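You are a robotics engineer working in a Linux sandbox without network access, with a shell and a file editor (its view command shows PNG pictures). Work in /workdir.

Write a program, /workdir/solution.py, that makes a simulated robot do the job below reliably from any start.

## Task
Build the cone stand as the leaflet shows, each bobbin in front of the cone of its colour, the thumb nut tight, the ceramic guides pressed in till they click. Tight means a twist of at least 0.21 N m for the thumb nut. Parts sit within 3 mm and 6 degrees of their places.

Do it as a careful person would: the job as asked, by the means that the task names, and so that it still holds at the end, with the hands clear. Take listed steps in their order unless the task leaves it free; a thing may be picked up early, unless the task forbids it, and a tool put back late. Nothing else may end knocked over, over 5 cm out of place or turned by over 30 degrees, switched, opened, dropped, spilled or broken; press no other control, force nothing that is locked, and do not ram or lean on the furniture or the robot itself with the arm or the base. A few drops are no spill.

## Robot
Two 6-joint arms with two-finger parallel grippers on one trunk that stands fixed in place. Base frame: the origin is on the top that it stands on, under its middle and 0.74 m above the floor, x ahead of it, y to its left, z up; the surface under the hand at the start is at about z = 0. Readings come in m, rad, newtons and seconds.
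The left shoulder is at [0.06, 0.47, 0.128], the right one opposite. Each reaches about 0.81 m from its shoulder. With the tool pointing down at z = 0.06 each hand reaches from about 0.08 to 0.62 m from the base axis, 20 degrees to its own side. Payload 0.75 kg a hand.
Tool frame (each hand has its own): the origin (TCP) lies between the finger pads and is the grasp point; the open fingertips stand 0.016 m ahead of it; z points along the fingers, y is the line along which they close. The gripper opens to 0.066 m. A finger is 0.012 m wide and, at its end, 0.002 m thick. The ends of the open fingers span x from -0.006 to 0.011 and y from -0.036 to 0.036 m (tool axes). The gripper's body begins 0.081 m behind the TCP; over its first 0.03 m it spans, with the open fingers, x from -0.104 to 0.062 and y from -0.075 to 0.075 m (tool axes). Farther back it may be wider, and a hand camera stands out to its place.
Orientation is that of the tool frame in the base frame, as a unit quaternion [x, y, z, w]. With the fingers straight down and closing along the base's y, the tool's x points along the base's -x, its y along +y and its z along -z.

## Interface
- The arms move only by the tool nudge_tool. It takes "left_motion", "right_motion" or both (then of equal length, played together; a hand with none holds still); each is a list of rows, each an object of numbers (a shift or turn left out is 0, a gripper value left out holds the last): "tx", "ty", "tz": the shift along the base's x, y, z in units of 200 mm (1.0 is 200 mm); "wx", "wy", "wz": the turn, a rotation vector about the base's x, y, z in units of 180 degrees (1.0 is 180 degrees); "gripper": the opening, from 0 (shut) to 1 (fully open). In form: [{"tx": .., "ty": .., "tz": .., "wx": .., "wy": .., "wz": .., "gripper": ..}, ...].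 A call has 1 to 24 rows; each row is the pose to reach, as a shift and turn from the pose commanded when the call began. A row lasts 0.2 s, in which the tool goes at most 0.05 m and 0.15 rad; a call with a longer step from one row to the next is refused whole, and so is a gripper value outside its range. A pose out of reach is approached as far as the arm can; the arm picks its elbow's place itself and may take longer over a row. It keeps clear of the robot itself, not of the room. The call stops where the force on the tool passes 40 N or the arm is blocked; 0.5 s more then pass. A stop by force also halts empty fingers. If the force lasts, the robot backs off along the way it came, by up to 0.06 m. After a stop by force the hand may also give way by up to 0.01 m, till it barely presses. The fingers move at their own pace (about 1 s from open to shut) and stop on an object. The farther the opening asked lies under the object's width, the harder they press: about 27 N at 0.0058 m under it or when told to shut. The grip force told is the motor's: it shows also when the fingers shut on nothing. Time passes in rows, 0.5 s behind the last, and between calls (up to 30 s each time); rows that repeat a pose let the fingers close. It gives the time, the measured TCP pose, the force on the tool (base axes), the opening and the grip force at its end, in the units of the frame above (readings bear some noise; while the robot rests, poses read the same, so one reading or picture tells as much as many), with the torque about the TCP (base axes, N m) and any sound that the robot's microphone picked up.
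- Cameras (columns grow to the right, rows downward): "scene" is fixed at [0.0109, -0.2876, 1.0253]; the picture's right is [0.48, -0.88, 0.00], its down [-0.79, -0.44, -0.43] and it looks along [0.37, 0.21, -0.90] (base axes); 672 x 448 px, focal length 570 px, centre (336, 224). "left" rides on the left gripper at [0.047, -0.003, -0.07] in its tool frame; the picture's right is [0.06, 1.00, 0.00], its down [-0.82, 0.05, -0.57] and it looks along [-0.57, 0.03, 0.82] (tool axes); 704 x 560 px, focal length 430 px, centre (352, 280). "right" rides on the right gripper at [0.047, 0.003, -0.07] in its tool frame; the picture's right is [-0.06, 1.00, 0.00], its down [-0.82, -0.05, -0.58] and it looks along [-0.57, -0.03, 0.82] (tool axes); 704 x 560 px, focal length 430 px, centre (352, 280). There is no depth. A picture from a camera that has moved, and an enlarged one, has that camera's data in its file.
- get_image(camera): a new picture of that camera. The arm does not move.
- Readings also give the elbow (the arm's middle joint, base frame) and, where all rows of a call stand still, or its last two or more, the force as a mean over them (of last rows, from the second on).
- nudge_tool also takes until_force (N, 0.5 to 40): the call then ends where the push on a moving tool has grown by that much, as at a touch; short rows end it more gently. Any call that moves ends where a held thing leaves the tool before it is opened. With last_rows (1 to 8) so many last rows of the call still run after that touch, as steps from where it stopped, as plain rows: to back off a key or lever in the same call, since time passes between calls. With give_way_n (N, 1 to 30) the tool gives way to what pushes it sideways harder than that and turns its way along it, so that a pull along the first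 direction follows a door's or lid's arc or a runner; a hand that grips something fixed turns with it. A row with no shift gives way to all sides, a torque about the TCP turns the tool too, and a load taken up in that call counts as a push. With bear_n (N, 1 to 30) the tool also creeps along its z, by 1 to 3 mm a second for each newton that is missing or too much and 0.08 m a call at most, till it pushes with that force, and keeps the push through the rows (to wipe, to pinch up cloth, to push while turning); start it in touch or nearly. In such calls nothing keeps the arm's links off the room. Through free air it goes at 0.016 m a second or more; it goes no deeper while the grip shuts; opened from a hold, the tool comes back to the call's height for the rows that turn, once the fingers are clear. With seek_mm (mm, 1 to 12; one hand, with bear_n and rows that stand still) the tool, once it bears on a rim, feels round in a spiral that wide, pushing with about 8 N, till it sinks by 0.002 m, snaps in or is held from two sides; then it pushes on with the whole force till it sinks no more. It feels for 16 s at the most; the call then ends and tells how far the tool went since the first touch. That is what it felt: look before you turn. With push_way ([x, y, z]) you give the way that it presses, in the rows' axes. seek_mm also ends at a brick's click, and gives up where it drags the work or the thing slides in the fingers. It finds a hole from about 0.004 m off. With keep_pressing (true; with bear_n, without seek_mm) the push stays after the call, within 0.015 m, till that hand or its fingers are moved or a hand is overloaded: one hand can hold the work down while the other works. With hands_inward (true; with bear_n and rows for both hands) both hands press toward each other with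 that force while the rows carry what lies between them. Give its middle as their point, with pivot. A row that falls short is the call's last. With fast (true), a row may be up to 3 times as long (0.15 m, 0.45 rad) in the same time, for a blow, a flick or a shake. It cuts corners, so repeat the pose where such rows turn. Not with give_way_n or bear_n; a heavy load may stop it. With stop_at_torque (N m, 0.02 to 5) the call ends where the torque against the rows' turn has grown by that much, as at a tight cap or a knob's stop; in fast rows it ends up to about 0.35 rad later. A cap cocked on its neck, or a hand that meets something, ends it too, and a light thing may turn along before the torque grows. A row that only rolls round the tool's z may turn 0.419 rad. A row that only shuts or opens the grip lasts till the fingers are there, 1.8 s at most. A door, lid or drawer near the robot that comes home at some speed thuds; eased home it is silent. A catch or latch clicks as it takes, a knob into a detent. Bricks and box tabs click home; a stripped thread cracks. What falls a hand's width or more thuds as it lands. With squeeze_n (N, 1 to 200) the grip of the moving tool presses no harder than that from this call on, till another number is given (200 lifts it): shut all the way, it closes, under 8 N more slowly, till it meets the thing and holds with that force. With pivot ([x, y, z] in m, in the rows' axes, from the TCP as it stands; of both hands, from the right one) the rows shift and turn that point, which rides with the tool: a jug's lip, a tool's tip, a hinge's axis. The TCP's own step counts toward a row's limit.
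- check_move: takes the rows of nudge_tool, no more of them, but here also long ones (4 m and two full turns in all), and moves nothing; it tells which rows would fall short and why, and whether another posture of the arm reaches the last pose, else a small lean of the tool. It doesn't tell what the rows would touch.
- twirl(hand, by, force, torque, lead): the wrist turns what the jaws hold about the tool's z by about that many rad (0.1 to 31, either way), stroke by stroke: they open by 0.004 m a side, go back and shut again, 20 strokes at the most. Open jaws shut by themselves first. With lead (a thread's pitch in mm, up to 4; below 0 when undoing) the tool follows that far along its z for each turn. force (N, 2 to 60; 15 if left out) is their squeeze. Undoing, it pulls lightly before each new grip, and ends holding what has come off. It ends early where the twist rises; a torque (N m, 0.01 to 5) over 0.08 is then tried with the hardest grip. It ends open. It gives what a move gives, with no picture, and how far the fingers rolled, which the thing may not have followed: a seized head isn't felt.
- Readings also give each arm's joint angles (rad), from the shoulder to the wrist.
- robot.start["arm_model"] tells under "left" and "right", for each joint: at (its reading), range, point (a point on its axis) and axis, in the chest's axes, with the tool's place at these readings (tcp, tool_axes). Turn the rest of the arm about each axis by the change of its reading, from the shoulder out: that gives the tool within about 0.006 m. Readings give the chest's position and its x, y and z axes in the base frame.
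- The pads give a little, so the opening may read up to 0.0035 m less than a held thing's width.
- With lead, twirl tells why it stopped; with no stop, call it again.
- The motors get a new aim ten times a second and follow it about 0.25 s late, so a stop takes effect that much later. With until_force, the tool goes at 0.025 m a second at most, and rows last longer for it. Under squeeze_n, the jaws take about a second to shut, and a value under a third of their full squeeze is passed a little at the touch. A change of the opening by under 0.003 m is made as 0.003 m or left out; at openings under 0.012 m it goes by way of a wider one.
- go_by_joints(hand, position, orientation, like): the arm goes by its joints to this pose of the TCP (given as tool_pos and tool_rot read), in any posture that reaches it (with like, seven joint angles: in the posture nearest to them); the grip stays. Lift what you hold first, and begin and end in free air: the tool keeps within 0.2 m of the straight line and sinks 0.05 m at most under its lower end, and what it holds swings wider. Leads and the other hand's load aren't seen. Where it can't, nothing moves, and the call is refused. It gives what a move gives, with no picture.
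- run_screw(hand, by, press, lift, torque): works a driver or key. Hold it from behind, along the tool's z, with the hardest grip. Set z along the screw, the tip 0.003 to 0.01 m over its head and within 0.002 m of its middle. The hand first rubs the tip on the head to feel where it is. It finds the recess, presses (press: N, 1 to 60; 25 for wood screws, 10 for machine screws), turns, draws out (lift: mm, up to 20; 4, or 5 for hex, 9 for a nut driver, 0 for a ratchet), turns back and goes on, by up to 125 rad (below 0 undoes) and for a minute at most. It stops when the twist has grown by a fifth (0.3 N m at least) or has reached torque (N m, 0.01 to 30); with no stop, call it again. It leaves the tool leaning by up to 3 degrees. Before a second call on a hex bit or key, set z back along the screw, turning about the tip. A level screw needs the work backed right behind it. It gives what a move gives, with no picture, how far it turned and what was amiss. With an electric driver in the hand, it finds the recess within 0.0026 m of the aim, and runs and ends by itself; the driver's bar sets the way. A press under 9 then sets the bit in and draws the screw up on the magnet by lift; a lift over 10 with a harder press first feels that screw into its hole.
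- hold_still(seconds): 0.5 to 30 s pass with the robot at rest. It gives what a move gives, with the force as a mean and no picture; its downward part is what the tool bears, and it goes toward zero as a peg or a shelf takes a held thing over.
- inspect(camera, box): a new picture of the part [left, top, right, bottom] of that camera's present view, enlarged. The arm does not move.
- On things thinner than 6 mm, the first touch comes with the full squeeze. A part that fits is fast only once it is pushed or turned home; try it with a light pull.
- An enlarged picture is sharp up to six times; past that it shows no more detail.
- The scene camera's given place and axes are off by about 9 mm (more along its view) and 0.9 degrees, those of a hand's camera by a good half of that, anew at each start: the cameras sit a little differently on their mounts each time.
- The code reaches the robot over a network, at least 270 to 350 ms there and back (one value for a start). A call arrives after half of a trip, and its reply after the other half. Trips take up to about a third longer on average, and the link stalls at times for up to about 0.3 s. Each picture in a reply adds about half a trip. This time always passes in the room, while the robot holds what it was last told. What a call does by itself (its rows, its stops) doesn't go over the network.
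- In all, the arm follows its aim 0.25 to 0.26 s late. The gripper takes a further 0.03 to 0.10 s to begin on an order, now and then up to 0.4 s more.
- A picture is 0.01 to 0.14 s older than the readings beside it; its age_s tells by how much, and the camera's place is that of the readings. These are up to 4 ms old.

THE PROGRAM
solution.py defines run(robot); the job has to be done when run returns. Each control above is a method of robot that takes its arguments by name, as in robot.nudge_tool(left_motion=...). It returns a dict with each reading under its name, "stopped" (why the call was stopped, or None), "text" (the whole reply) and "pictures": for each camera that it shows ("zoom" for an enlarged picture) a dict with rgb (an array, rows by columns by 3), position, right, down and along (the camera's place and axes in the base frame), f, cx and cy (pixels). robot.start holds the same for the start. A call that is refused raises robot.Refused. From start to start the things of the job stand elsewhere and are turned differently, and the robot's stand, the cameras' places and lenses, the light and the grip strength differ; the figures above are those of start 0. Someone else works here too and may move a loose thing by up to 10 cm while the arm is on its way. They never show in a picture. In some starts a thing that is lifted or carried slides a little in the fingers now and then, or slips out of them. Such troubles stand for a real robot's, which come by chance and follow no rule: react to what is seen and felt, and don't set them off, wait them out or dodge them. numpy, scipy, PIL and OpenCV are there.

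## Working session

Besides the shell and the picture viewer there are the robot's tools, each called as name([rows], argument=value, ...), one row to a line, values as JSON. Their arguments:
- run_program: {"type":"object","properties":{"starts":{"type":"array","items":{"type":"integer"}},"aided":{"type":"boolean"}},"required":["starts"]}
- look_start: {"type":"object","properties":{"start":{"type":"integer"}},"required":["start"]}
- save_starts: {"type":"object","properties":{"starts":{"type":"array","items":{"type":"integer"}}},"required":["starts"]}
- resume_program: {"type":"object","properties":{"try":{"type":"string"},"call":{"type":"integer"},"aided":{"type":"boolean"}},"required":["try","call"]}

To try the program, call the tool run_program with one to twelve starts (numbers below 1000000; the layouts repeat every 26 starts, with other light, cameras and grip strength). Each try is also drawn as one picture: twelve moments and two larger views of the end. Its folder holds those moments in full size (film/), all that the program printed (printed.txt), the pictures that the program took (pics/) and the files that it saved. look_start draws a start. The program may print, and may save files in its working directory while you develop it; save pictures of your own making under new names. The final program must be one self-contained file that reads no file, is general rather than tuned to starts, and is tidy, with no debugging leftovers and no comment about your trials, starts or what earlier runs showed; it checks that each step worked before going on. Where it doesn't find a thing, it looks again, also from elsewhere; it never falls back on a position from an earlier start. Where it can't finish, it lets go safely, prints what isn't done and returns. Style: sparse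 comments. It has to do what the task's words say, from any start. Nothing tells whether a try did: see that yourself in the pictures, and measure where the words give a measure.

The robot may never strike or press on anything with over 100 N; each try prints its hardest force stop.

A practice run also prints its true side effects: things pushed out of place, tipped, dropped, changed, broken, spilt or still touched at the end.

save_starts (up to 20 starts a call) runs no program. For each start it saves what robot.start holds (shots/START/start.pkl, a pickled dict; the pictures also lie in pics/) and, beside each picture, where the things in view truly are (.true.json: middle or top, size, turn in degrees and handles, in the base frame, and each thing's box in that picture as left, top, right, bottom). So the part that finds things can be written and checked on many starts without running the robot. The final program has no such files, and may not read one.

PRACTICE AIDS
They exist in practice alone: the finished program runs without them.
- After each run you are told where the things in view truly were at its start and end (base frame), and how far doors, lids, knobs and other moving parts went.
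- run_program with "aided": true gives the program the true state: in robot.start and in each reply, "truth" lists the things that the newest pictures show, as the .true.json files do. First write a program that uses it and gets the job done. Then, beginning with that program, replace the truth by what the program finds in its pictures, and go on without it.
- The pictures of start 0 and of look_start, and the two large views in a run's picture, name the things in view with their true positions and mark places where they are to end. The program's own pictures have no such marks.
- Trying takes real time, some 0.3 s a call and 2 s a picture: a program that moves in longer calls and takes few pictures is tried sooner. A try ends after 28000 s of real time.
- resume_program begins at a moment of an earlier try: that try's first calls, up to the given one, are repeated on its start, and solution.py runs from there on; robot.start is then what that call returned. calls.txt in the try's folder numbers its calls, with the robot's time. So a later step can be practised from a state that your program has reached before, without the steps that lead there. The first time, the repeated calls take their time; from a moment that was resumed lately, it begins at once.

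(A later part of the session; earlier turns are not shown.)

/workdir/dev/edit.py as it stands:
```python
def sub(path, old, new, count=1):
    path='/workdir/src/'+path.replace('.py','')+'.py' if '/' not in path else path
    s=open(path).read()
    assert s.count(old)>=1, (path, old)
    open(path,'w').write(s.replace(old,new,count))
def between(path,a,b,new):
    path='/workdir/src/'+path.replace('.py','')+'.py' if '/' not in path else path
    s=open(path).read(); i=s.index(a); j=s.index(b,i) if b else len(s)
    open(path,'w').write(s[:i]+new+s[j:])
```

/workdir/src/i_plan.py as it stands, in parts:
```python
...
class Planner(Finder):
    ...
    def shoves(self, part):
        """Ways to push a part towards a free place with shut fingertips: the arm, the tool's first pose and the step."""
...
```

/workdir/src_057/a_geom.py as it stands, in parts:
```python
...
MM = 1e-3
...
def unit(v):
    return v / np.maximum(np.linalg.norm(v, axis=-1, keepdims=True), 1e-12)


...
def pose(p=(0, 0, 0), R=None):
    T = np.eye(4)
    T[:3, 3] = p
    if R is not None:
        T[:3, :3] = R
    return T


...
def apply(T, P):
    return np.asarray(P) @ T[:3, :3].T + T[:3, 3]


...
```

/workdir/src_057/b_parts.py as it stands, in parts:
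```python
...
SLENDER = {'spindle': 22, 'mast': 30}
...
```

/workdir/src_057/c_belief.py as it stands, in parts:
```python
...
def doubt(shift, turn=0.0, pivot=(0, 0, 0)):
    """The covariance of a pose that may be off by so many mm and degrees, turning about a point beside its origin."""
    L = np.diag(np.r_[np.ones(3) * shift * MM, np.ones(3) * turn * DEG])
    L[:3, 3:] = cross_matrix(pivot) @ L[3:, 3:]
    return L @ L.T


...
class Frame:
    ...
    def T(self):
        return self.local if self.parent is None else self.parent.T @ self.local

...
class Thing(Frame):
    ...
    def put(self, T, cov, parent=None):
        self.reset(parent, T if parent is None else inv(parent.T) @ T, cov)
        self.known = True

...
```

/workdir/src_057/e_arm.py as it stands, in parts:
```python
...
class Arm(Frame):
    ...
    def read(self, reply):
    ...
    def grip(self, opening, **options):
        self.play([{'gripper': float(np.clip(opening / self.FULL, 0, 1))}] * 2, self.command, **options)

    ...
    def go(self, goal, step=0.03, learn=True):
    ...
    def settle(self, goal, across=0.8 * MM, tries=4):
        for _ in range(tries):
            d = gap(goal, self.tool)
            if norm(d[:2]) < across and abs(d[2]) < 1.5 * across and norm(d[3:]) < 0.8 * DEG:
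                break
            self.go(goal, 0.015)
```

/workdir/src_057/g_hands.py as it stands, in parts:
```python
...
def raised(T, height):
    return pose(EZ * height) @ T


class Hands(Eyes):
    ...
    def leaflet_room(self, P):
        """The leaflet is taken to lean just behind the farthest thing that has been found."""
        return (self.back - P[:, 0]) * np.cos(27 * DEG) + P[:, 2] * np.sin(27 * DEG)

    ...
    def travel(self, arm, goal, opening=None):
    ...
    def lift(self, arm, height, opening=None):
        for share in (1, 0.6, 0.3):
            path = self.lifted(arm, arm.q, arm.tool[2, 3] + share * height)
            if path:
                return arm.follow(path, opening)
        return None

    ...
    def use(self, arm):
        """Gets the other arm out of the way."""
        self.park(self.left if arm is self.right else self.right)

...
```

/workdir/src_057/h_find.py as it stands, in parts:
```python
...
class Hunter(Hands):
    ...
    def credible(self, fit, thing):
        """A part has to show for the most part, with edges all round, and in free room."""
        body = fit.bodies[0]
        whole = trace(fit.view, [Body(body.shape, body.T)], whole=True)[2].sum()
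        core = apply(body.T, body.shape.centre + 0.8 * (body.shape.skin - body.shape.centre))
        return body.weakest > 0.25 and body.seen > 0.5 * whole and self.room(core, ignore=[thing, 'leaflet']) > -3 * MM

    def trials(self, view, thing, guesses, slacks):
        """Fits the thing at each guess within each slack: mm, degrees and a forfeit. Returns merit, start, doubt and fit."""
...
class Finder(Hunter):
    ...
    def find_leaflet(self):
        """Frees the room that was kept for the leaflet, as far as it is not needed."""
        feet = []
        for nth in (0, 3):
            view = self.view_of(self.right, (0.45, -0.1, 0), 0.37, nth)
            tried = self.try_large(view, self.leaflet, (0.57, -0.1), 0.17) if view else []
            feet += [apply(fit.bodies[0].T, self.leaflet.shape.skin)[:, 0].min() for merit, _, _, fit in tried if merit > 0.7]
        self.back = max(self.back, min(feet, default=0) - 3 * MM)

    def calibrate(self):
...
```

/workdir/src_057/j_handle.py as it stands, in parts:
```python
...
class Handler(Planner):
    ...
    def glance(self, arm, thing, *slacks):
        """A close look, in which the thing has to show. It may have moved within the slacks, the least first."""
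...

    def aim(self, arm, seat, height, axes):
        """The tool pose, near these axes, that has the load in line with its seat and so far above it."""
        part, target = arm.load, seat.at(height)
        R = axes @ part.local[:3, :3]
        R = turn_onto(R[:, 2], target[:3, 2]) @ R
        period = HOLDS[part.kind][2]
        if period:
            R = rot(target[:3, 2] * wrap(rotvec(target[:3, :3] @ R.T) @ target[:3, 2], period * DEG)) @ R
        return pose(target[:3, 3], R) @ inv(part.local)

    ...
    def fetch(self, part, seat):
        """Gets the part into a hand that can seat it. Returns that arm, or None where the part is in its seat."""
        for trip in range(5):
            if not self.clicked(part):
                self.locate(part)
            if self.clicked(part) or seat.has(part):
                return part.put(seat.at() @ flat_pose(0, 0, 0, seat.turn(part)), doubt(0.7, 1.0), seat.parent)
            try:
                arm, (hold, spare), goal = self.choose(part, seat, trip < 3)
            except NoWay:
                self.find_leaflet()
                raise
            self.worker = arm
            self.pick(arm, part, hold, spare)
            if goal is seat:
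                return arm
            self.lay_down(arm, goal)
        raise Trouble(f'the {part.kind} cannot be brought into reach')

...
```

```bash
cd /workdir; export OMP_NUM_THREADS=1; python3 - <<'E'
exec(open('/workdir/dev/edit.py').read())
sub('h_find','''        core = apply(body.T, body.shape.centre + 0.8 * (body.shape.skin - body.shape.centre))
''','''        core = apply(body.T, body.shape.centre + 0.8 * (body.shape.skin - body.shape.centre))
        if thing.kind in SLENDER and abs(body.T[1, 2]) > 0.95 and self.leaflet_room(core).mean() < 0.025:
            return False  # the leaflet's lower margin looks like a lying rod
''')
sub('h_find','''        feet = []
''','''        self.leaflet.sought, feet = True, []
''')
sub('h_find',"        self.back = max(self.back, min(feet, default=0) - 3 * MM)\n","        self.back += np.clip(min(feet, default=0) - 3 * MM - self.back, 0, 0.06)\n")
sub('j_handle','''                self.find_leaflet()
                raise
''','''                if self.leaflet.sought:
                    self.shove(part)
                else:
                    self.find_leaflet()
                raise
''')
sub('j_handle','''    def aim(self, arm, seat, height, axes):
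''','''    def shove(self, part):
        """Pushes a part a little way, where it can't be grasped."""
        for arm, tool, step in islice(self.shoves(part), 1):
            self.worker, planned = arm, part.middle
            self.use(arm)
            self.travel(arm, raised(tool, 0.04), 0.02)
            self.glance(arm, part, doubt((4, 4, 1), 3, part.T[:3, :3] @ part.shape.centre))
            arm.grip(0, squeeze_n=200)
            tool = pose(part.middle - planned) @ tool
            arm.settle(raised(tool, 0.02), 1.5 * MM)
            arm.settle(tool, 1.5 * MM)
            arm.go(pose(step) @ tool, 0.005, learn=False)
            part.put(pose(step - 5 * MM * unit(step)) @ part.T, doubt(3, 3))
            self.lift(arm, 0.04)

    def aim(self, arm, seat, height, axes):
''')
E
awk '/checkpoint mast0/,/checkpoint guidearm0/' runs/057_start350/log.txt | grep -vE "^    off" | cut -c1-150 | head -70
```

```text
== checkpoint mast0 call 401 cpu 190 07:19:43
  [405] track 0.85 z3.3 0.2s righ89 mast86 wash73 nut67
plan mast right Seat tilt -0 take 0 at [ 445. -508.  122.] 0.0s
  [407] track 0.83 z2.0 0.1s righ89 mast81 wash73 nut68
      408 go miss [ 1.3  0.5 -3.2] [ 0.1  0.6 -0.1] F [ 8. -0.  5.] 28.1
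      409 go miss [ 1.4 -0.  -2.5] [-0.   0.3 -0.1] F [10. -0.  4.] 28.1
      410 go miss [-0.7  0.2 -0.5] [ 0.   0.4 -0.1] F [5. 0. 2.] 28.1
  [411] track 0.84 z1.0 0.1s righ95 mast81 wash71 nut69
      412 go miss [-0.4 -0.4  0.5] [-0.1  0.   0.1] F [-2. -0.  0.] 28.1
  413 grip 13.5
  [415] track 0.83 z1.7 0.3s righ93 mast82 wash71 nut70
  [418] track 0.85 z3.3 0.6s base83 left90 bobb79 bobb81 mast79 spin62 spin53 dish87 dish90 felt51 cone87 cone85
      419 go miss [ 1.  -0.  -0.6] [ 0.1 -0.   0.2] F [4. 8. 2.] 13.5
  [420] track 0.85 z1.4 0.6s base77 left90 bobb80 bobb81 mast80 spin59 spin54 dish89 dish90 felt58 cone90 cone85
      426 go miss [0.3 0.1 1.2] [0.1 0.1 0. ] F [-0.  1. -4.] 13.5
  [427] track 0.86 z1.5 0.5s base83 left91 bobb81 bobb81 mast81 spin62 spin54 dish89 dish88 felt63 cone91 cone87
      430 go miss [0.4 0.7 0.4] [ 0.2 -0.  -0.2] F [ 2.  5. -0.] 13.5
  [431] track 0.86 z0.9 0.5s base81 left91 bobb83 bobb82 mast79 spin61 spin54 dish90 dish92 felt60 cone91 cone85
  [434] track 0.87 z2.5 0.5s base83 left88 bobb82 bobb83 mast79 spin54 spin55 dish88 dish89 felt73 cone90 cone89
      435 go miss [-0.3 -0.2  0.8] [ 0.1  0.3 -0.2] F [ 0. -0.  3.] 13.5
  [436] track 0.86 z1.6 0.6s base83 left88 bobb80 bobb85 mast78 spin54 spin57 dish91 dish91 felt56 cone91 cone88
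  437 grip 20.5
  [439] track 0.81 z1.7 1.3s base69 left92 bobb45 bobb73 spin60 spin55 dish88 dish91 felt59 cone89 cone85 MISS mast 0.34
!! the mast does not show where it should be; trying again
  440 grip 26.5
  [443] track 0.85 z2.5 0.7s base78 left90 bobb79 bobb71 mast81 spin66 spin56 dish91 dish82 felt66 cone88 cone91
== checkpoint guidearm0 call 443 cpu 200 07:21:54
```

```bash
cd /workdir; ls; wc -l src/*; cat dev/drop.py; ls runs | tail -20
```

```text
dev
old
pics
runs
shots
solution.py
src
src_024
src_025
src_027
src_032
src_035
src_036
src_042
src_051
src_052
src_055
src_057
start0
v
      0 src/__pycache__
    288 src/a_geom.py
    136 src/b_parts.py
    105 src/c_belief.py
    293 src/d_vision.py
    287 src/e_arm.py
    156 src/f_eyes.py
    174 src/g_hands.py
    281 src/h_find.py
    200 src/i_plan.py
    347 src/j_handle.py
    366 src/k_job.py
   2633 total
"""development only: lets parts fall on their way"""
_S=int(os.getcwd().split('start')[-1]); _R=np.random.default_rng(_S)
_STEPS=[(k,s) for k,seat in SEATS.items() for s in range(len(seat[1]))]
_DROP={_STEPS[i] for i in _R.permutation(len(_STEPS))[:2]}|{('nut',0) if _S%3 else ('guide arm',0)}; _ARMED=[None]
@wrap_method(Job,'step')
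def _(old,self,kind,side):
    _ARMED[0]=(kind,side) if (kind,side) in _DROP else None
    old(self,kind,side)
@wrap_method(Arm,'follow')
def _(old,self,path,*a,**k):
    if self.load and _ARMED[0] and norm(self.fk(path[-1])[:2,3]-self.fk(self.q)[:2,3])>.1:
        _ARMED[0]=None; n=1+int(len(path)*0.75*_R.random()**1.5)
        old(self,path[:n],*a,**k)
        print('DROP',self.load.kind,np.round(self.load.middle*1e3))
        self.grip(min(self.opening+.008,self.FULL)); self.grip(0)
        raise Trouble(f'the {self.load.kind} slipped in the fingers')
    return old(self,path,*a,**k)
@wrap_method(Job,'place_base')
def _(old,self):
    old(self)
    if _S%2:
        self.find_leaflet(); print('leaflet',round(self.back*1e3))
056_start317
056_start318
056_start321
056_start323
056_start324
056_start327
056_start329
056_start332
057_start340
057_start341
057_start342
057_start343
057_start344
057_start345
057_start346
057_start347
057_start348
057_start349
057_start350
057_start351wc: src/__pycache__: Is a directory
```

```bash
cd /workdir; diff -r src_057 src
```

```text
diff -r src_057/h_find.py src/h_find.py
98a99,100
>         if thing.kind in SLENDER and abs(body.T[1, 2]) > 0.95 and self.leaflet_room(core).mean() < 0.025:
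>             return False  # the leaflet's lower margin looks like a lying rod
238c240
<         feet = []
---
>         self.leaflet.sought, feet = True, []
243c245
<         self.back = max(self.back, min(feet, default=0) - 3 * MM)
---
>         self.back += np.clip(min(feet, default=0) - 3 * MM - self.back, 0, 0.06)
diff -r src_057/i_plan.py src/i_plan.py
164c164
<             for spot in self.lying(arm, part, place)[:2]:
---
>             for spot in self.lying(arm, part, place):
166a167,185
> 
>     def shoves(self, part):
>         """Ways to push a part towards a free place with shut fingertips: the arm, the tool's first pose and the step."""
>         P, middle = apply(part.T, part.shape.skin), part.middle
>         goals = np.array([place[:2] for place in islice(self.places(part.arm, part), 4)] or [(0.3, 0)])
>         ways = [rot(EZ * heading * DEG)[:, 0] for heading in range(0, 360, 20)]
>         holds = [pose(-R @ (4, 0, 16.7) * MM, R) for tilt in (0, 20, 40) for heading in range(0, 360, 30)
>                  for R in [hand_axes(heading * DEG, tilt * DEG)]]
>         for way in sorted(ways, key=lambda way: np.linalg.norm((middle + 0.04 * way)[:2] - goals, axis=1).min()):
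>             free = [s for s in (0.015, 0.03, 0.045) if all(self.room(P + way * t + 2 * MM * EZ, ignore=[part]) > 0 for t in spaced(0, s, 0.015)[1:])]
>             across = (P - middle) @ np.cross(EZ, way)
>             for aside, arm in product((0, 0.6 * across.max(), 0.6 * across.min()) if free else (), self.arms):
>                 behind = P[np.abs(across - aside) < 6 * MM]
>                 start = middle + aside * np.cross(EZ, way) + way * (((behind - middle) @ way).min() - 0.009)
>                 start[2] = max(behind[:, 2].min(), self.level_at(*start[:2])) + 2.5 * MM
>                 step = way * (free[-1] + 0.005)
>                 hold = self.cheapest(arm, None, pose(start), holds, 0.04, 0)[1]
>                 if hold is not None and all(self.tight_cost(arm, part, pose(start + share * step) @ hold, 0.04, 0) < np.inf for share in (0.5, 1)):
>                     yield arm, pose(start) @ hold, step
diff -r src_057/j_handle.py src/j_handle.py
83a84,98
>     def shove(self, part):
>         """Pushes a part a little way, where it can't be grasped."""
>         for arm, tool, step in islice(self.shoves(part), 1):
>             self.worker, planned = arm, part.middle
>             self.use(arm)
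>             self.travel(arm, raised(tool, 0.04), 0.02)
>             self.glance(arm, part, doubt((4, 4, 1), 3, part.T[:3, :3] @ part.shape.centre))
>             arm.grip(0, squeeze_n=200)
>             tool = pose(part.middle - planned) @ tool
>             arm.settle(raised(tool, 0.02), 1.5 * MM)
>             arm.settle(tool, 1.5 * MM)
>             arm.go(pose(step) @ tool, 0.005, learn=False)
>             part.put(pose(step - 5 * MM * unit(step)) @ part.T, doubt(3, 3))
>             self.lift(arm, 0.04)
> 
298c313,316
<                 self.find_leaflet()
---
>                 if self.leaflet.sought:
>                     self.shove(part)
>                 else:
>                     self.find_leaflet()
```

```bash
cd /workdir; export OMP_NUM_THREADS=1; cat src/i_plan.py src/j_handle.py
```

```text
# ---------------------------------------------------------------- choosing holds

def heading_of(tool):
    return float(np.arctan2(-tool[0, 1], tool[1, 1]))


def hold_on(part, R, upturned):
    """The tool's pose in the part's axes. The nut is held on the wrist's axis."""
    height = UPTURNED[part.kind] if upturned and part.kind in UPTURNED else HOLDS[part.kind][0]
    return pose(EZ * height * MM - R @ (TIP * (part.kind != 'nut', 1, 1)), R)


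class Seat:
    """Where a part goes on its parent. It meets the parent `entry` above that and is let go `drop` above; in mm."""

    def __init__(self, parent, x, y, z, entry, drop=0.0):
        self.parent, self.local = parent, pose(np.array([x, y, z]) * MM)
        self.entry, self.drop = entry * MM, drop * MM

    def at(self, height=0.0):
        return self.parent.T @ self.local @ pose(EZ * height)

    def offset(self, part):
        return apply(inv(self.at()), part.T[:3, 3])

    def turn(self, part):
        """By how much the part is turned in the seat, where that makes a difference."""
        period = HOLDS[part.kind][2] * DEG
        return wrap(yaw_of(inv(self.at()) @ part.T), period) if period else 0.0

    def has(self, part):
        lean = angle_between(part.axis, self.at()[:3, 2])
        offset = self.offset(part)
        return norm(offset) < 2.6 * MM and norm(offset[:2]) < 1.8 * MM and max(lean, abs(self.turn(part))) < 5.5 * DEG


class Spot:
    """A free place to lay a part down."""

    def __init__(self, T, drop=0.0):
        self.T, self.entry, self.drop = T, drop + 0.02, drop

    def at(self, height=0.0):
        return raised(self.T, height)


class Planner(Finder):
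    """Chooses how to hold things. A hold that leaves no room for error costs more than is fair."""

    FAIR = 3.5

    def rough_cost(self, arm, tool, rise):
        stretch = max(arm.stretch(tool), arm.stretch(raised(tool, rise)))
        if stretch > 0.588 or tool[2, 2] > -0.45 or abs(tool[2, 1]) > 0.55:
            return np.inf
        away = abs(wrap(heading_of(tool) - arm.bearing(tool[:3, 3])))
        return (0.5 * np.arccos(min(-tool[2, 2], 1)) + abs(tool[2, 1]) + 0.4 * away + 25 * max(stretch - 0.55, 0)
                + self.FAIR * (stretch > 0.582))

    def tight_cost(self, arm, thing, tool, rise, opening):
        """How cramped a grasp is; infinite where the hand can't get there and straight up from there."""
        body = self.room(apply(tool, BODY_POINTS), ignore=[thing])
        tips = self.room(apply(tool, hand_points(opening)[0][len(BODY_POINTS):]), ignore=[thing])
        q = arm.joints_for(tool) if body > 4 * MM and tips > -0.5 * MM else None
        if q is None or arm.joints_for(raised(tool, rise), q) is None:
            return np.inf
        if any(self.hand_room(arm, raised(tool, h), opening, [thing], q) < -0.5 * MM for h in spaced(0, rise, 0.025)):
            return np.inf
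        marginal = body < 8 * MM or q[4] < 0.4 or np.abs(arm.limits - q[:, None]).min() < 0.16
        return (0.3 * max(2 - tips / MM, 0) + 0.06 * max(25 - body / MM, 0) + self.FAIR * marginal + self.ill_luck(tool)
                + 3 * max(0.8 - q[4], 0) + 3 * max(q[4] - 2.0, 0) + 2 * max(abs(q[5]) - 2.6, 0))

    def cheapest(self, arm, thing, T, holds, rise, opening, bound=np.inf):
        """The cost and the best of these holds on a thing at T, if it beats the bound."""
        best = None
        for rough, hold in sorted(((self.rough_cost(arm, T @ h, rise), h) for h in holds), key=lambda c: c[0]):
            if rough >= bound:
                break
            cost = rough + self.tight_cost(arm, thing, T @ hold, rise, min(opening, arm.FULL))
            if cost < bound:
                bound, best = cost, hold
        return (np.inf if best is None else bound), best

    def holds_round(self, part, T, hold):
        """The holds that are the same as this one, as the part looks the same when turned."""
        period = HOLDS[part.kind][2]
        level = 0 if period else np.arctan2(T[2, 1], T[2, 0]) - np.arctan2(hold[1, 1], hold[0, 1]) + np.pi / 2
        return [flat_pose(0, 0, 0, level + a) @ hold for a in np.arange(0, 360, period or 15) * DEG]

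    def way_in(self, arm, part, hold, seat, bound=np.inf):
        T = seat.at(seat.drop)
        return self.cheapest(arm, part, T, self.holds_round(part, T, hold), seat.entry - seat.drop + 0.02,
                             (HOLDS[part.kind][1] + 6) * MM, bound)

    def plan(self, arm, part, T, seat, most):
        """A hold that serves both for taking the part at T and for seating it, or None."""
        leans = [angle_between(pose_[:3, 2], EZ) for pose_ in (T, seat.at())]
        tilts = np.arange(-172.5, 181, 7.5) * DEG
        seated = isinstance(seat, Seat)
        if seated and part.kind == 'nut':
            tilts = tilts[np.abs(tilts) < 10 * DEG]

        def awkward(tilt):
            """The nut is best turned upright, and the camera has to see a part from the side."""
            return seated * (8 * abs(tilt) if part.kind == 'nut' else np.clip(-5 * tilt, 0, 1))

        def least(tilt):
            return 0.5 * sum(abs(abs(tilt) - lean) for lean in leans) + awkward(tilt)

        rise = self.rise(part, T)
        for spare, higher in ((12, 0), (7, 0), (7, 1.3)):
            bound, best = most, None
            for tilt in sorted(tilts, key=least):
                if least(tilt) >= bound or max(abs(abs(tilt) - lean) for lean in leans) > 63 * DEG:
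                    continue
                holds = [pose(T[2, :3] * higher * MM) @ hold
                         for hold in self.holds_round(part, T, hold_on(part, hand_axes(0.0, tilt), T[2, 2] < -0.7))]
                cost, hold = self.cheapest(arm, part, T, holds, rise, (HOLDS[part.kind][1] + spare) * MM, bound)
                if hold is not None:
                    cost += awkward(tilt)
                    cost += self.way_in(arm, part, hold, seat, bound - cost)[0]
                    if cost < bound:
                        bound, best = cost, (hold, spare * MM)
            if best:
                return best
        return None

    def rise(self, part, T):
        """How far the part has to be lifted to come free."""
        P = apply(T, part.shape.skin)
        return next((h for h in spaced(0.045, 0.125, 0.01) if self.room(P + EZ * h, ignore=[part]) > 0.008), 0.045)

    def places(self, arm, part):
        """Free places on the trays or the table with room for the part, the handiest first."""
        grid = [(x, y) for x in spaced(0.15, 0.42, 0.03) for y in spaced(-0.57, 0.33, 0.03)]
        size = min(norm(part.shape.high - part.shape.low) / 2 + 0.015, 0.06)
        disc = np.array([(r * np.cos(a), r * np.sin(a)) for r in spaced(0, size, 0.01) for a in spaced(0, 6, 0.4)])
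        given = []
        for place in sorted(np.array(grid), key=lambda p: abs(norm(p - arm.shoulder[:2]) - 0.36) + 0.1 * abs(p[1])):
            level = self.level_at(*place)
            if (all(norm(place - other) > 0.07 for other in given)
                    and self.room(np.c_[place + disc, np.full(len(disc), level + 3 * MM)], ignore=[part]) > 2.5 * MM
                    and all(abs(self.level_at(*p) - level) < MM for p in place + disc[-16:])):
                given.append(place)
                yield (*place, level)

    def standing(self, arm, part, place, drop=0.0):
        return [] if part.kind in SLENDER else [Spot(resting(part.shape, arm.bearing(place), 0, *place), drop)]

    def lying(self, arm, part, place, drop=0.0):
        poses = [resting(part.shape, arm.bearing(place) + turn * DEG, tilt * DEG, *place)
                 for tilt in TILTS.get(part.kind, ()) if 80 < tilt < 180 for turn in (180, 0, 90, -90)]
        return [Spot(T, drop) for T in poses if self.room(apply(raised(T, 0.008), part.shape.skin), ignore=[part]) > 0.007]

    def stopovers(self, part, seat, most):
        """Spots from which the part can go on: standing ones, then lying ones."""
        arm, upright = part.arm, []
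        for place in islice(self.places(arm, part), 4):
            for spot in self.standing(arm, part, place):
                if self.plan(arm, part, spot.T, seat, most):
                    upright.append(spot)
                    yield spot
        for place in islice(self.places(arm, part), 4 * (part.axis[2] < 0.7)):
            for spot in self.lying(arm, part, place):
                if any(self.plan(arm, part, spot.T, goal, most) for goal in upright[:1] + [seat]):
                    yield spot

    def shoves(self, part):
        """Ways to push a part towards a free place with shut fingertips: the arm, the tool's first pose and the step."""
        P, middle = apply(part.T, part.shape.skin), part.middle
        goals = np.array([place[:2] for place in islice(self.places(part.arm, part), 4)] or [(0.3, 0)])
        ways = [rot(EZ * heading * DEG)[:, 0] for heading in range(0, 360, 20)]
        holds = [pose(-R @ (4, 0, 16.7) * MM, R) for tilt in (0, 20, 40) for heading in range(0, 360, 30)
                 for R in [hand_axes(heading * DEG, tilt * DEG)]]
        for way in sorted(ways, key=lambda way: np.linalg.norm((middle + 0.04 * way)[:2] - goals, axis=1).min()):
            free = [s for s in (0.015, 0.03, 0.045) if all(self.room(P + way * t + 2 * MM * EZ, ignore=[part]) > 0 for t in spaced(0, s, 0.015)[1:])]
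            across = (P - middle) @ np.cross(EZ, way)
            for aside, arm in product((0, 0.6 * across.max(), 0.6 * across.min()) if free else (), self.arms):
                behind = P[np.abs(across - aside) < 6 * MM]
                start = middle + aside * np.cross(EZ, way) + way * (((behind - middle) @ way).min() - 0.009)
                start[2] = max(behind[:, 2].min(), self.level_at(*start[:2])) + 2.5 * MM
                step = way * (free[-1] + 0.005)
                hold = self.cheapest(arm, None, pose(start), holds, 0.04, 0)[1]
                if hold is not None and all(self.tight_cost(arm, part, pose(start + share * step) @ hold, 0.04, 0) < np.inf for share in (0.5, 1)):
                    yield arm, pose(start) @ hold, step

    def choose(self, part, seat, fussy):
        """The arm, hold and goal for the part's next trip: straight to its seat, or to a spot from which it can get there."""
        arms = sorted(self.arms, key=lambda arm: arm is not part.arm)
        for most in (self.FAIR, np.inf) if fussy else (np.inf,):
            for arm in arms[:1 if part.kind == 'nut' else 2]:
                plan = self.plan(arm, part, part.T, seat, most)
                if plan:
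                    return arm, plan, seat
            for spot in self.stopovers(part, seat, most):
                for arm in arms:
                    plan = self.plan(arm, part, part.T, spot, most)
                    if plan:
                        return arm, plan, spot
        raise NoWay(f'no hand can get at the {part.kind}')
# ---------------------------------------------------------------- handling things

SHOULDER = np.eye(6)[1]


class Handler(Planner):
    """Picks things up and sets them into their seats."""

    def __init__(self, robot):
        super().__init__(robot)
        self.worker, self.origin = self.right, None

    def glance(self, arm, thing, *slacks):
        """A close look, in which the thing has to show. It may have moved within the slacks, the least first."""
        view = self.look(arm)
        for slack in slacks or [None]:
            if slack is not None:
                self.recheck(view, thing, slack)
            shown, missing = self.track(view)
            if thing in shown:
                break
        else:
            raise Trouble(f'the {thing.kind} does not show where it should be')
        if self.base in missing and self.base.sought:
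            raise Trouble('the base does not show where it should be')

    def see_load(self, arm):
        """The load may have slid or turned between the fingers."""
        part = arm.load
        pivot = TIP - part.local[:3, 3]
        part.loosen(doubt((0.3, 0.05, 0.3), (0.1, 0.5, 0.1), pivot))
        self.glance(arm, part, doubt((4, 0.3, 4), (3, 12, 3), pivot), doubt((8, 0.5, 12), (5, 25, 5), pivot))

    def jostle(self, thing):
        """What has been touched may have shifted within its play."""
        if thing.large:
            thing.loosen(doubt((0.2, 0.2, 0) if thing is self.base else (1, 1, 0), (0, 0, 0.2)))
        else:
            for other in self.known():
                if other is thing or other.parent is thing:
                    other.loosen(doubt(0.2, (0.4, 0.4, 1.2)))
            if thing.parent is not None:
                self.jostle(thing.parent)

    def pick(self, arm, part, hold, spare):
        axes, rise = (part.T @ hold)[:3, :3], self.rise(part, part.T)
        slack = doubt((4, 4, 1), 3, part.T[:3, :3] @ part.shape.centre)

        def tool():
            return pose(apply(part.T, apply(hold, TIP)) - axes @ TIP, axes)

        above = max(apply(part.T, part.shape.skin)[:, 2].max() - apply(tool(), TIP)[2], 0) + 0.012
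        self.use(arm)
        self.travel(arm, raised(tool(), above + 0.015), min(HOLDS[part.kind][1] * MM + spare + 2 * MM, arm.FULL))
        self.glance(arm, part, slack)
        arm.settle(raised(tool(), above), 1.5 * MM)
        self.glance(arm, part, slack)
        arm.go(tool(), 0.012)
        arm.settle(tool(), 4 * MM, 1)
        if norm(gap(tool(), arm.tool)[:3]) > 5 * MM:
            raise Trouble(f'the fingers do not get round the {part.kind}')
        arm.settle(tool())
        self.origin = part.T, part.parent
        self.take_up(arm, part)
        self.jostle(self.origin[1] or self.trays[arm])
        self.lift(arm, rise)
        if part.kind in SLENDER:
            self.see_load(arm)
            if self.way_room(arm, arm.q, arm.opening) < 5 * MM:
                self.lift(arm, self.rise(part, part.T))

    def take_up(self, arm, part):
        arm.grip(0, squeeze_n=SQUEEZE.get(part.kind, 200))
        if not arm.holds(part):
            raise Trouble(f'the fingers closed to {arm.opening / MM:.0f} mm on the {part.kind}')
        local = inv(arm.tool) @ part.T
        grip = apply(local, EZ * HOLDS[part.kind][0] * MM)
        local[1, 3] -= grip[1]
        part.reset(arm.hand, local, doubt((1, 0.3, 1), (1.5, 2, 1.5), grip * (1, 0, 1) - local[:3, 3]))
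        if part.kind in SQUEEZE:
            part.shape = Squashed(part.shape, local[1, :3], arm.opening / HOLDS[part.kind][1] / MM)
        arm.load = part

    def shove(self, part):
        """Pushes a part a little way, where it can't be grasped."""
        for arm, tool, step in islice(self.shoves(part), 1):
            self.worker, planned = arm, part.middle
            self.use(arm)
            self.travel(arm, raised(tool, 0.04), 0.02)
            self.glance(arm, part, doubt((4, 4, 1), 3, part.T[:3, :3] @ part.shape.centre))
            arm.grip(0, squeeze_n=200)
            tool = pose(part.middle - planned) @ tool
            arm.settle(raised(tool, 0.02), 1.5 * MM)
            arm.settle(tool, 1.5 * MM)
            arm.go(pose(step) @ tool, 0.005, learn=False)
            part.put(pose(step - 5 * MM * unit(step)) @ part.T, doubt(3, 3))
            self.lift(arm, 0.04)

    def aim(self, arm, seat, height, axes):
        """The tool pose, near these axes, that has the load in line with its seat and so far above it."""
        part, target = arm.load, seat.at(height)
        R = axes @ part.local[:3, :3]
        R = turn_onto(R[:, 2], target[:3, 2]) @ R
        period = HOLDS[part.kind][2]
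        if period:
            R = rot(target[:3, 2] * wrap(rotvec(target[:3, :3] @ R.T) @ target[:3, 2], period * DEG)) @ R
        return pose(target[:3, 3], R) @ inv(part.local)

    def bring(self, arm, seat):
        """Carries the load to just above a seat. Returns the hand's axes there."""
        part, axes = arm.load, None
        for _ in range(3):
            hold = inv(part.local)
            end = self.way_in(arm, part, hold, seat)[1]
            if end is None:
                raise NoWay(f'the {part.kind} cannot be set down as it is held')
            axes = (seat.at() @ end)[:3, :3]
            self.travel(arm, self.aim(arm, seat, seat.entry + 0.02, axes))
            self.see_load(arm)
            change = gap(inv(part.local), hold)
            if norm(change[:3]) < 4 * MM and norm(change[3:]) < 6 * DEG:
                break
        return axes

    def see_seat(self, arm, seat, axes):
        """The load hides its seat from the camera, so it steps aside for a look."""
        height = seat.entry + 0.012
        for step in (0.035, -0.035):
            aside = pose(step * unit(axes[:, 1] * (1, 1, 0))) @ self.aim(arm, seat, height, axes)
            q = arm.joints_for(aside, arm.q)
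            if q is not None and self.way_room(arm, q, arm.opening) > 8 * MM:
                arm.go(aside, 0.012)
                view = self.look(arm)
                self.recheck(view, seat.parent, doubt(1, 1.5))
                self.track(view)
                arm.go(self.aim(arm, seat, height, axes), 0.012)
                return

    def line_up(self, arm, seat, axes):
        """Joints that move together lag unevenly, so a dip is made by the shoulder alone. This puts the load on that arc."""
        for height in (6, 4, 6, 4):
            path, mouth = arm.line(self.aim(arm, seat, seat.entry, axes)), seat.at(seat.entry)[:3, 3]
            if path is None:
                raise NoWay(f'the {arm.name} arm cannot reach the seat of the {arm.load.kind}')
            arc = arm.jacobian(path[-1] + arm.offset, mouth)[:3, 1]
            arm.follow([path[-1] + SHOULDER * height * MM / arc[2]])
            miss = arm.load.T[:3, 3] - mouth
            if norm(miss - arc * miss[2] / arc[2]) < 0.7 * MM:
                break

    def dip(self, arm, seat, height, swirl=0.0):
        """Down to a height over the seat; a swirl first rubs the load lightly round on the rim."""
        J, start = arm.jacobian(arm.q + arm.offset, arm.load.T[:3, 3])[:3, :3], seat.offset(arm.load)[2]
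        turns = np.linspace(0, 1, 17 if swirl else 0)
        steps = [(min(seat.entry, start) - 4 * MM * t, swirl * min(3 * t, 1) * rot(EZ * 4 * np.pi * t)[0]) for t in turns]
        steps += [(z, np.zeros(3)) for z in spaced(steps[-1][0] if steps else start, height, 0.004)]
        arm.follow([arm.q + SHOULDER * (z - start) / J[2, 1] + np.pad(np.linalg.solve(J, aside), (0, 3))
                    for z, aside in steps], learn=False)

    def try_mouth(self, arm, seat, swirl):
        """Dips the load in; deeper where it falls short of the rim or sits in the chamfer."""
        part, height = arm.load, max(seat.entry - 0.007, min(seat.drop, seat.entry - 0.006))
        self.dip(arm, seat, height, swirl)
        short = seat.offset(part)[2] - seat.entry
        if short > 1.2 * MM:
            self.dip(arm, seat, height - short - 4 * MM)
        offset = seat.offset(part)
        if norm(offset[:2]) < 1.8 * MM and 0.5 * MM < seat.entry - offset[2] < 3 * MM:
            self.dip(arm, seat, max(offset[2] - (0.015 if part.kind in SLENDER else 0.008), seat.drop - 3 * MM))
        return seat.offset(part)[2] < seat.entry - 3 * MM

    def mate(self, arm, seat):
        """Feels the load into its seat, with a fresh look at both after each miss."""
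        part, axes = arm.load, self.bring(arm, seat)
        arm.go(self.aim(arm, seat, seat.entry + 0.01, axes), 0.008)
        for misses, swirl in enumerate((0, 0, 1.2, 0, 2, 1.2, 2.8, 2)):
            if part.kind == 'guide arm' or misses and not seat.parent.large:
                self.see_seat(arm, seat, axes)
            self.see_load(arm)
            self.line_up(arm, seat, axes)
            if self.try_mouth(arm, seat, swirl * MM):
                self.see_load(arm)
                if seat.offset(part)[2] < seat.entry - 2.5 * MM and self.slide_home(arm, seat, axes):
                    return
            self.jostle(seat.parent)
            arm.hand.loosen(2 * arm.SLACK)
            arm.go(self.aim(arm, seat, seat.entry + 0.008, axes), 0.008, learn=False)
        raise Trouble(f'the {part.kind} does not go in')

    def open_width(self, arm, part):
        return min((HOLDS[part.kind][1] + 6) * MM, arm.FULL)

    def lowest(self, arm, seat, axes):
        """The least height over its seat at which the load can be let go with room for the fingers."""
        opening = self.open_width(arm, arm.load)
        return next((height for height in spaced(seat.drop, seat.drop + 0.012, MM)
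                     if self.hand_room(arm, self.aim(arm, seat, height, axes), opening) > 0.3 * seat.drop), seat.drop)

    def slide_home(self, arm, seat, axes):
        for extra, swirl in ((0, 0), (2, 0), (5, 1.5), (5, 2.5)):
            low, height = self.lowest(arm, seat, axes), seat.offset(arm.load)[2]
            if height < low + 1.5 * MM + 0.2 * seat.drop:
                return True
            if swirl and height > low + 4 * MM:
                self.dip(arm, seat, height - 5 * MM, swirl * MM)
            arm.go(self.aim(arm, seat, low - extra * MM, axes), 0.01, learn=False)
            self.see_load(arm)
        return seat.offset(arm.load)[2] < self.lowest(arm, seat, axes) + 2.5 * MM

    def let_go(self, arm, T, cov, parent=None):
        part, arm.load = arm.load, None
        for _ in range(3):
            arm.grip(self.open_width(arm, part))
            if arm.opening > self.open_width(arm, part) - 3 * MM:
                break
            arm.grip(0)
            self.lift(arm, 0.006)
        part.put(T, cov, parent)
        part.shape = SHAPES[part.kind]
        self.lift(arm, max(apply(T, part.shape.skin)[:, 2].max() - apply(arm.tool, TIP)[2], 0) + 0.02)

    def lay_down(self, arm, spot):
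        part, axes = arm.load, self.bring(arm, spot)
        arm.go(self.aim(arm, spot, spot.drop + 6 * MM, axes), 0.01)
        arm.go(self.aim(arm, spot, spot.drop, axes), 0.004, learn=False)
        self.let_go(arm, raised(part.T, spot.T[2, 3] - part.T[2, 3]), doubt((2, 2, 1), 3))

    def put_aside(self, arm):
        """Puts the load back into its block, or down on any free place."""
        part = arm.load
        if part.kind in SLENDER:
            home = Seat(self.trays[part.arm], *part.home, SLENDER[part.kind])
            if self.way_in(arm, part, inv(part.local), home)[1] is not None:
                self.mate(arm, home)
                return self.release(arm, part, home)
        for drop in (0, 4 * MM, 10 * MM):
            for place in islice(self.places(arm, part), 8):
                for spot in self.standing(arm, part, place, drop) + self.lying(arm, part, place, drop):
                    if self.way_in(arm, part, inv(part.local), spot)[1] is not None:
                        return self.lay_down(arm, spot)
        raise NoWay(f'there is no place to lay the {part.kind} down')

    def release(self, arm, part, seat):
        self.let_go(arm, seat.at() @ flat_pose(0, 0, 0, seat.turn(part)), doubt((0.3, 0.3, 1.5), 1.0), seat.parent)
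        self.check_seated(arm, part, seat)

    def release_centred(self, arm, part, seat):
        """For a part with much play in its seat."""
        for near in spaced(0.8, 1.5, 0.1) * MM:
            offset = seat.offset(part)
            if norm(offset[:2]) < near:
                break
            arm.go(self.aim(arm, seat, np.clip(offset[2] + MM / 2, seat.drop, 0.006), arm.tool[:3, :3]), 0.004, learn=False)
            self.see_load(arm)
        self.let_go(arm, seat.at() @ pose(seat.offset(part) * (1, 1, 0)), doubt((1.5, 1.5, 0.4), 1.0), seat.parent)
        self.check_seated(arm, part, seat)

    def release_turned(self, arm, part, seat):
        """Tightening the nut will drag the guide arm round, so it is first turned the other way within its play."""
        for _ in range(3):
            short = 3.2 * DEG - seat.turn(part)
            if short < 0.7 * DEG:
                break
            arm.go(part.T @ flat_pose(0, 0, 0, short) @ inv(part.local), 0.004, learn=False)
            self.see_load(arm)
        self.release(arm, part, seat)

    def check_seated(self, arm, part, seat):
        self.jostle(seat.parent)
        self.glance(arm, part, doubt((1, 1, 8), 4))
        if not seat.has(part):
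            raise Trouble(f'the {part.kind} sits {norm(seat.offset(part)) / MM:.0f} mm off its place')

    def note_loss(self, arm, seat):
        """A thing that has slipped out is first sought where it would fall to."""
        part, arm.load = arm.load, None
        part.shape = SHAPES[part.kind]
        x, y, _ = part.middle
        for T, parent in (self.origin, (seat.at(), seat.parent)):
            if norm(apply(T, part.shape.centre)[:2] - (x, y)) < 0.015:
                return part.put(T, doubt((2, 2, 3), 2), parent)
        part.put(resting(part.shape, 0, 0, x, y, self.level_at(x, y)), doubt(5, 5))
        part.known = False

    def clicked(self, part):
        """A guide that has clicked home is fast, and must not be pulled at."""
        return part.kind == 'guide' and any(arm.clicked for arm in self.arms)

    def recover(self, arm, part, seat):
        """Brings the hand back to free air, holding the part only if it truly is in the fingers."""
        if arm.load and self.clicked(part):
            self.let_go(arm, seat.at(), doubt(0.5, 1), seat.parent)
        if arm.load:
            arm.grip(0)
            if not arm.holds(part):
                self.note_loss(arm, seat)
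        if arm.load:
            self.lift(arm, self.rise(part, part.T))
        else:
            arm.grip(min(max(arm.opening + 6 * MM, (HOLDS[part.kind][1] + 8) * MM), arm.FULL))
            self.lift(arm, 0.05)

    def fetch(self, part, seat):
        """Gets the part into a hand that can seat it. Returns that arm, or None where the part is in its seat."""
        for trip in range(5):
            if not self.clicked(part):
                self.locate(part)
            if self.clicked(part) or seat.has(part):
                return part.put(seat.at() @ flat_pose(0, 0, 0, seat.turn(part)), doubt(0.7, 1.0), seat.parent)
            try:
                arm, (hold, spare), goal = self.choose(part, seat, trip < 3)
            except NoWay:
                if self.leaflet.sought:
                    self.shove(part)
                else:
                    self.find_leaflet()
                raise
            self.worker = arm
            self.pick(arm, part, hold, spare)
            if goal is seat:
                return arm
            self.lay_down(arm, goal)
        raise Trouble(f'the {part.kind} cannot be brought into reach')

    def fit_part(self, part, seat, finish):
        """Seats a part, taking it up again after any mishap."""
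        failures, self.worker = 0, part.arm
        for _ in range(10):
            try:
                self.find_strays()
                if self.worker.load and failures % 2 == 0:
                    self.put_aside(self.worker)
                arm = self.worker if self.worker.load else self.fetch(part, seat)
                if arm:
                    self.mate(arm, seat)
                    finish(arm, part, seat)
                part.fitted = True
                return
            except Trouble as trouble:
                print(f'{trouble}; trying again')
                self.barred.append(self.aimed)
                failures = failures + 1 if self.worker.load else 0
                try:
                    self.recover(self.worker, part, seat)
                except Trouble:
                    self.recover(self.worker, part, seat)
        raise Lost(f'the {part.kind} could not be fitted')
```

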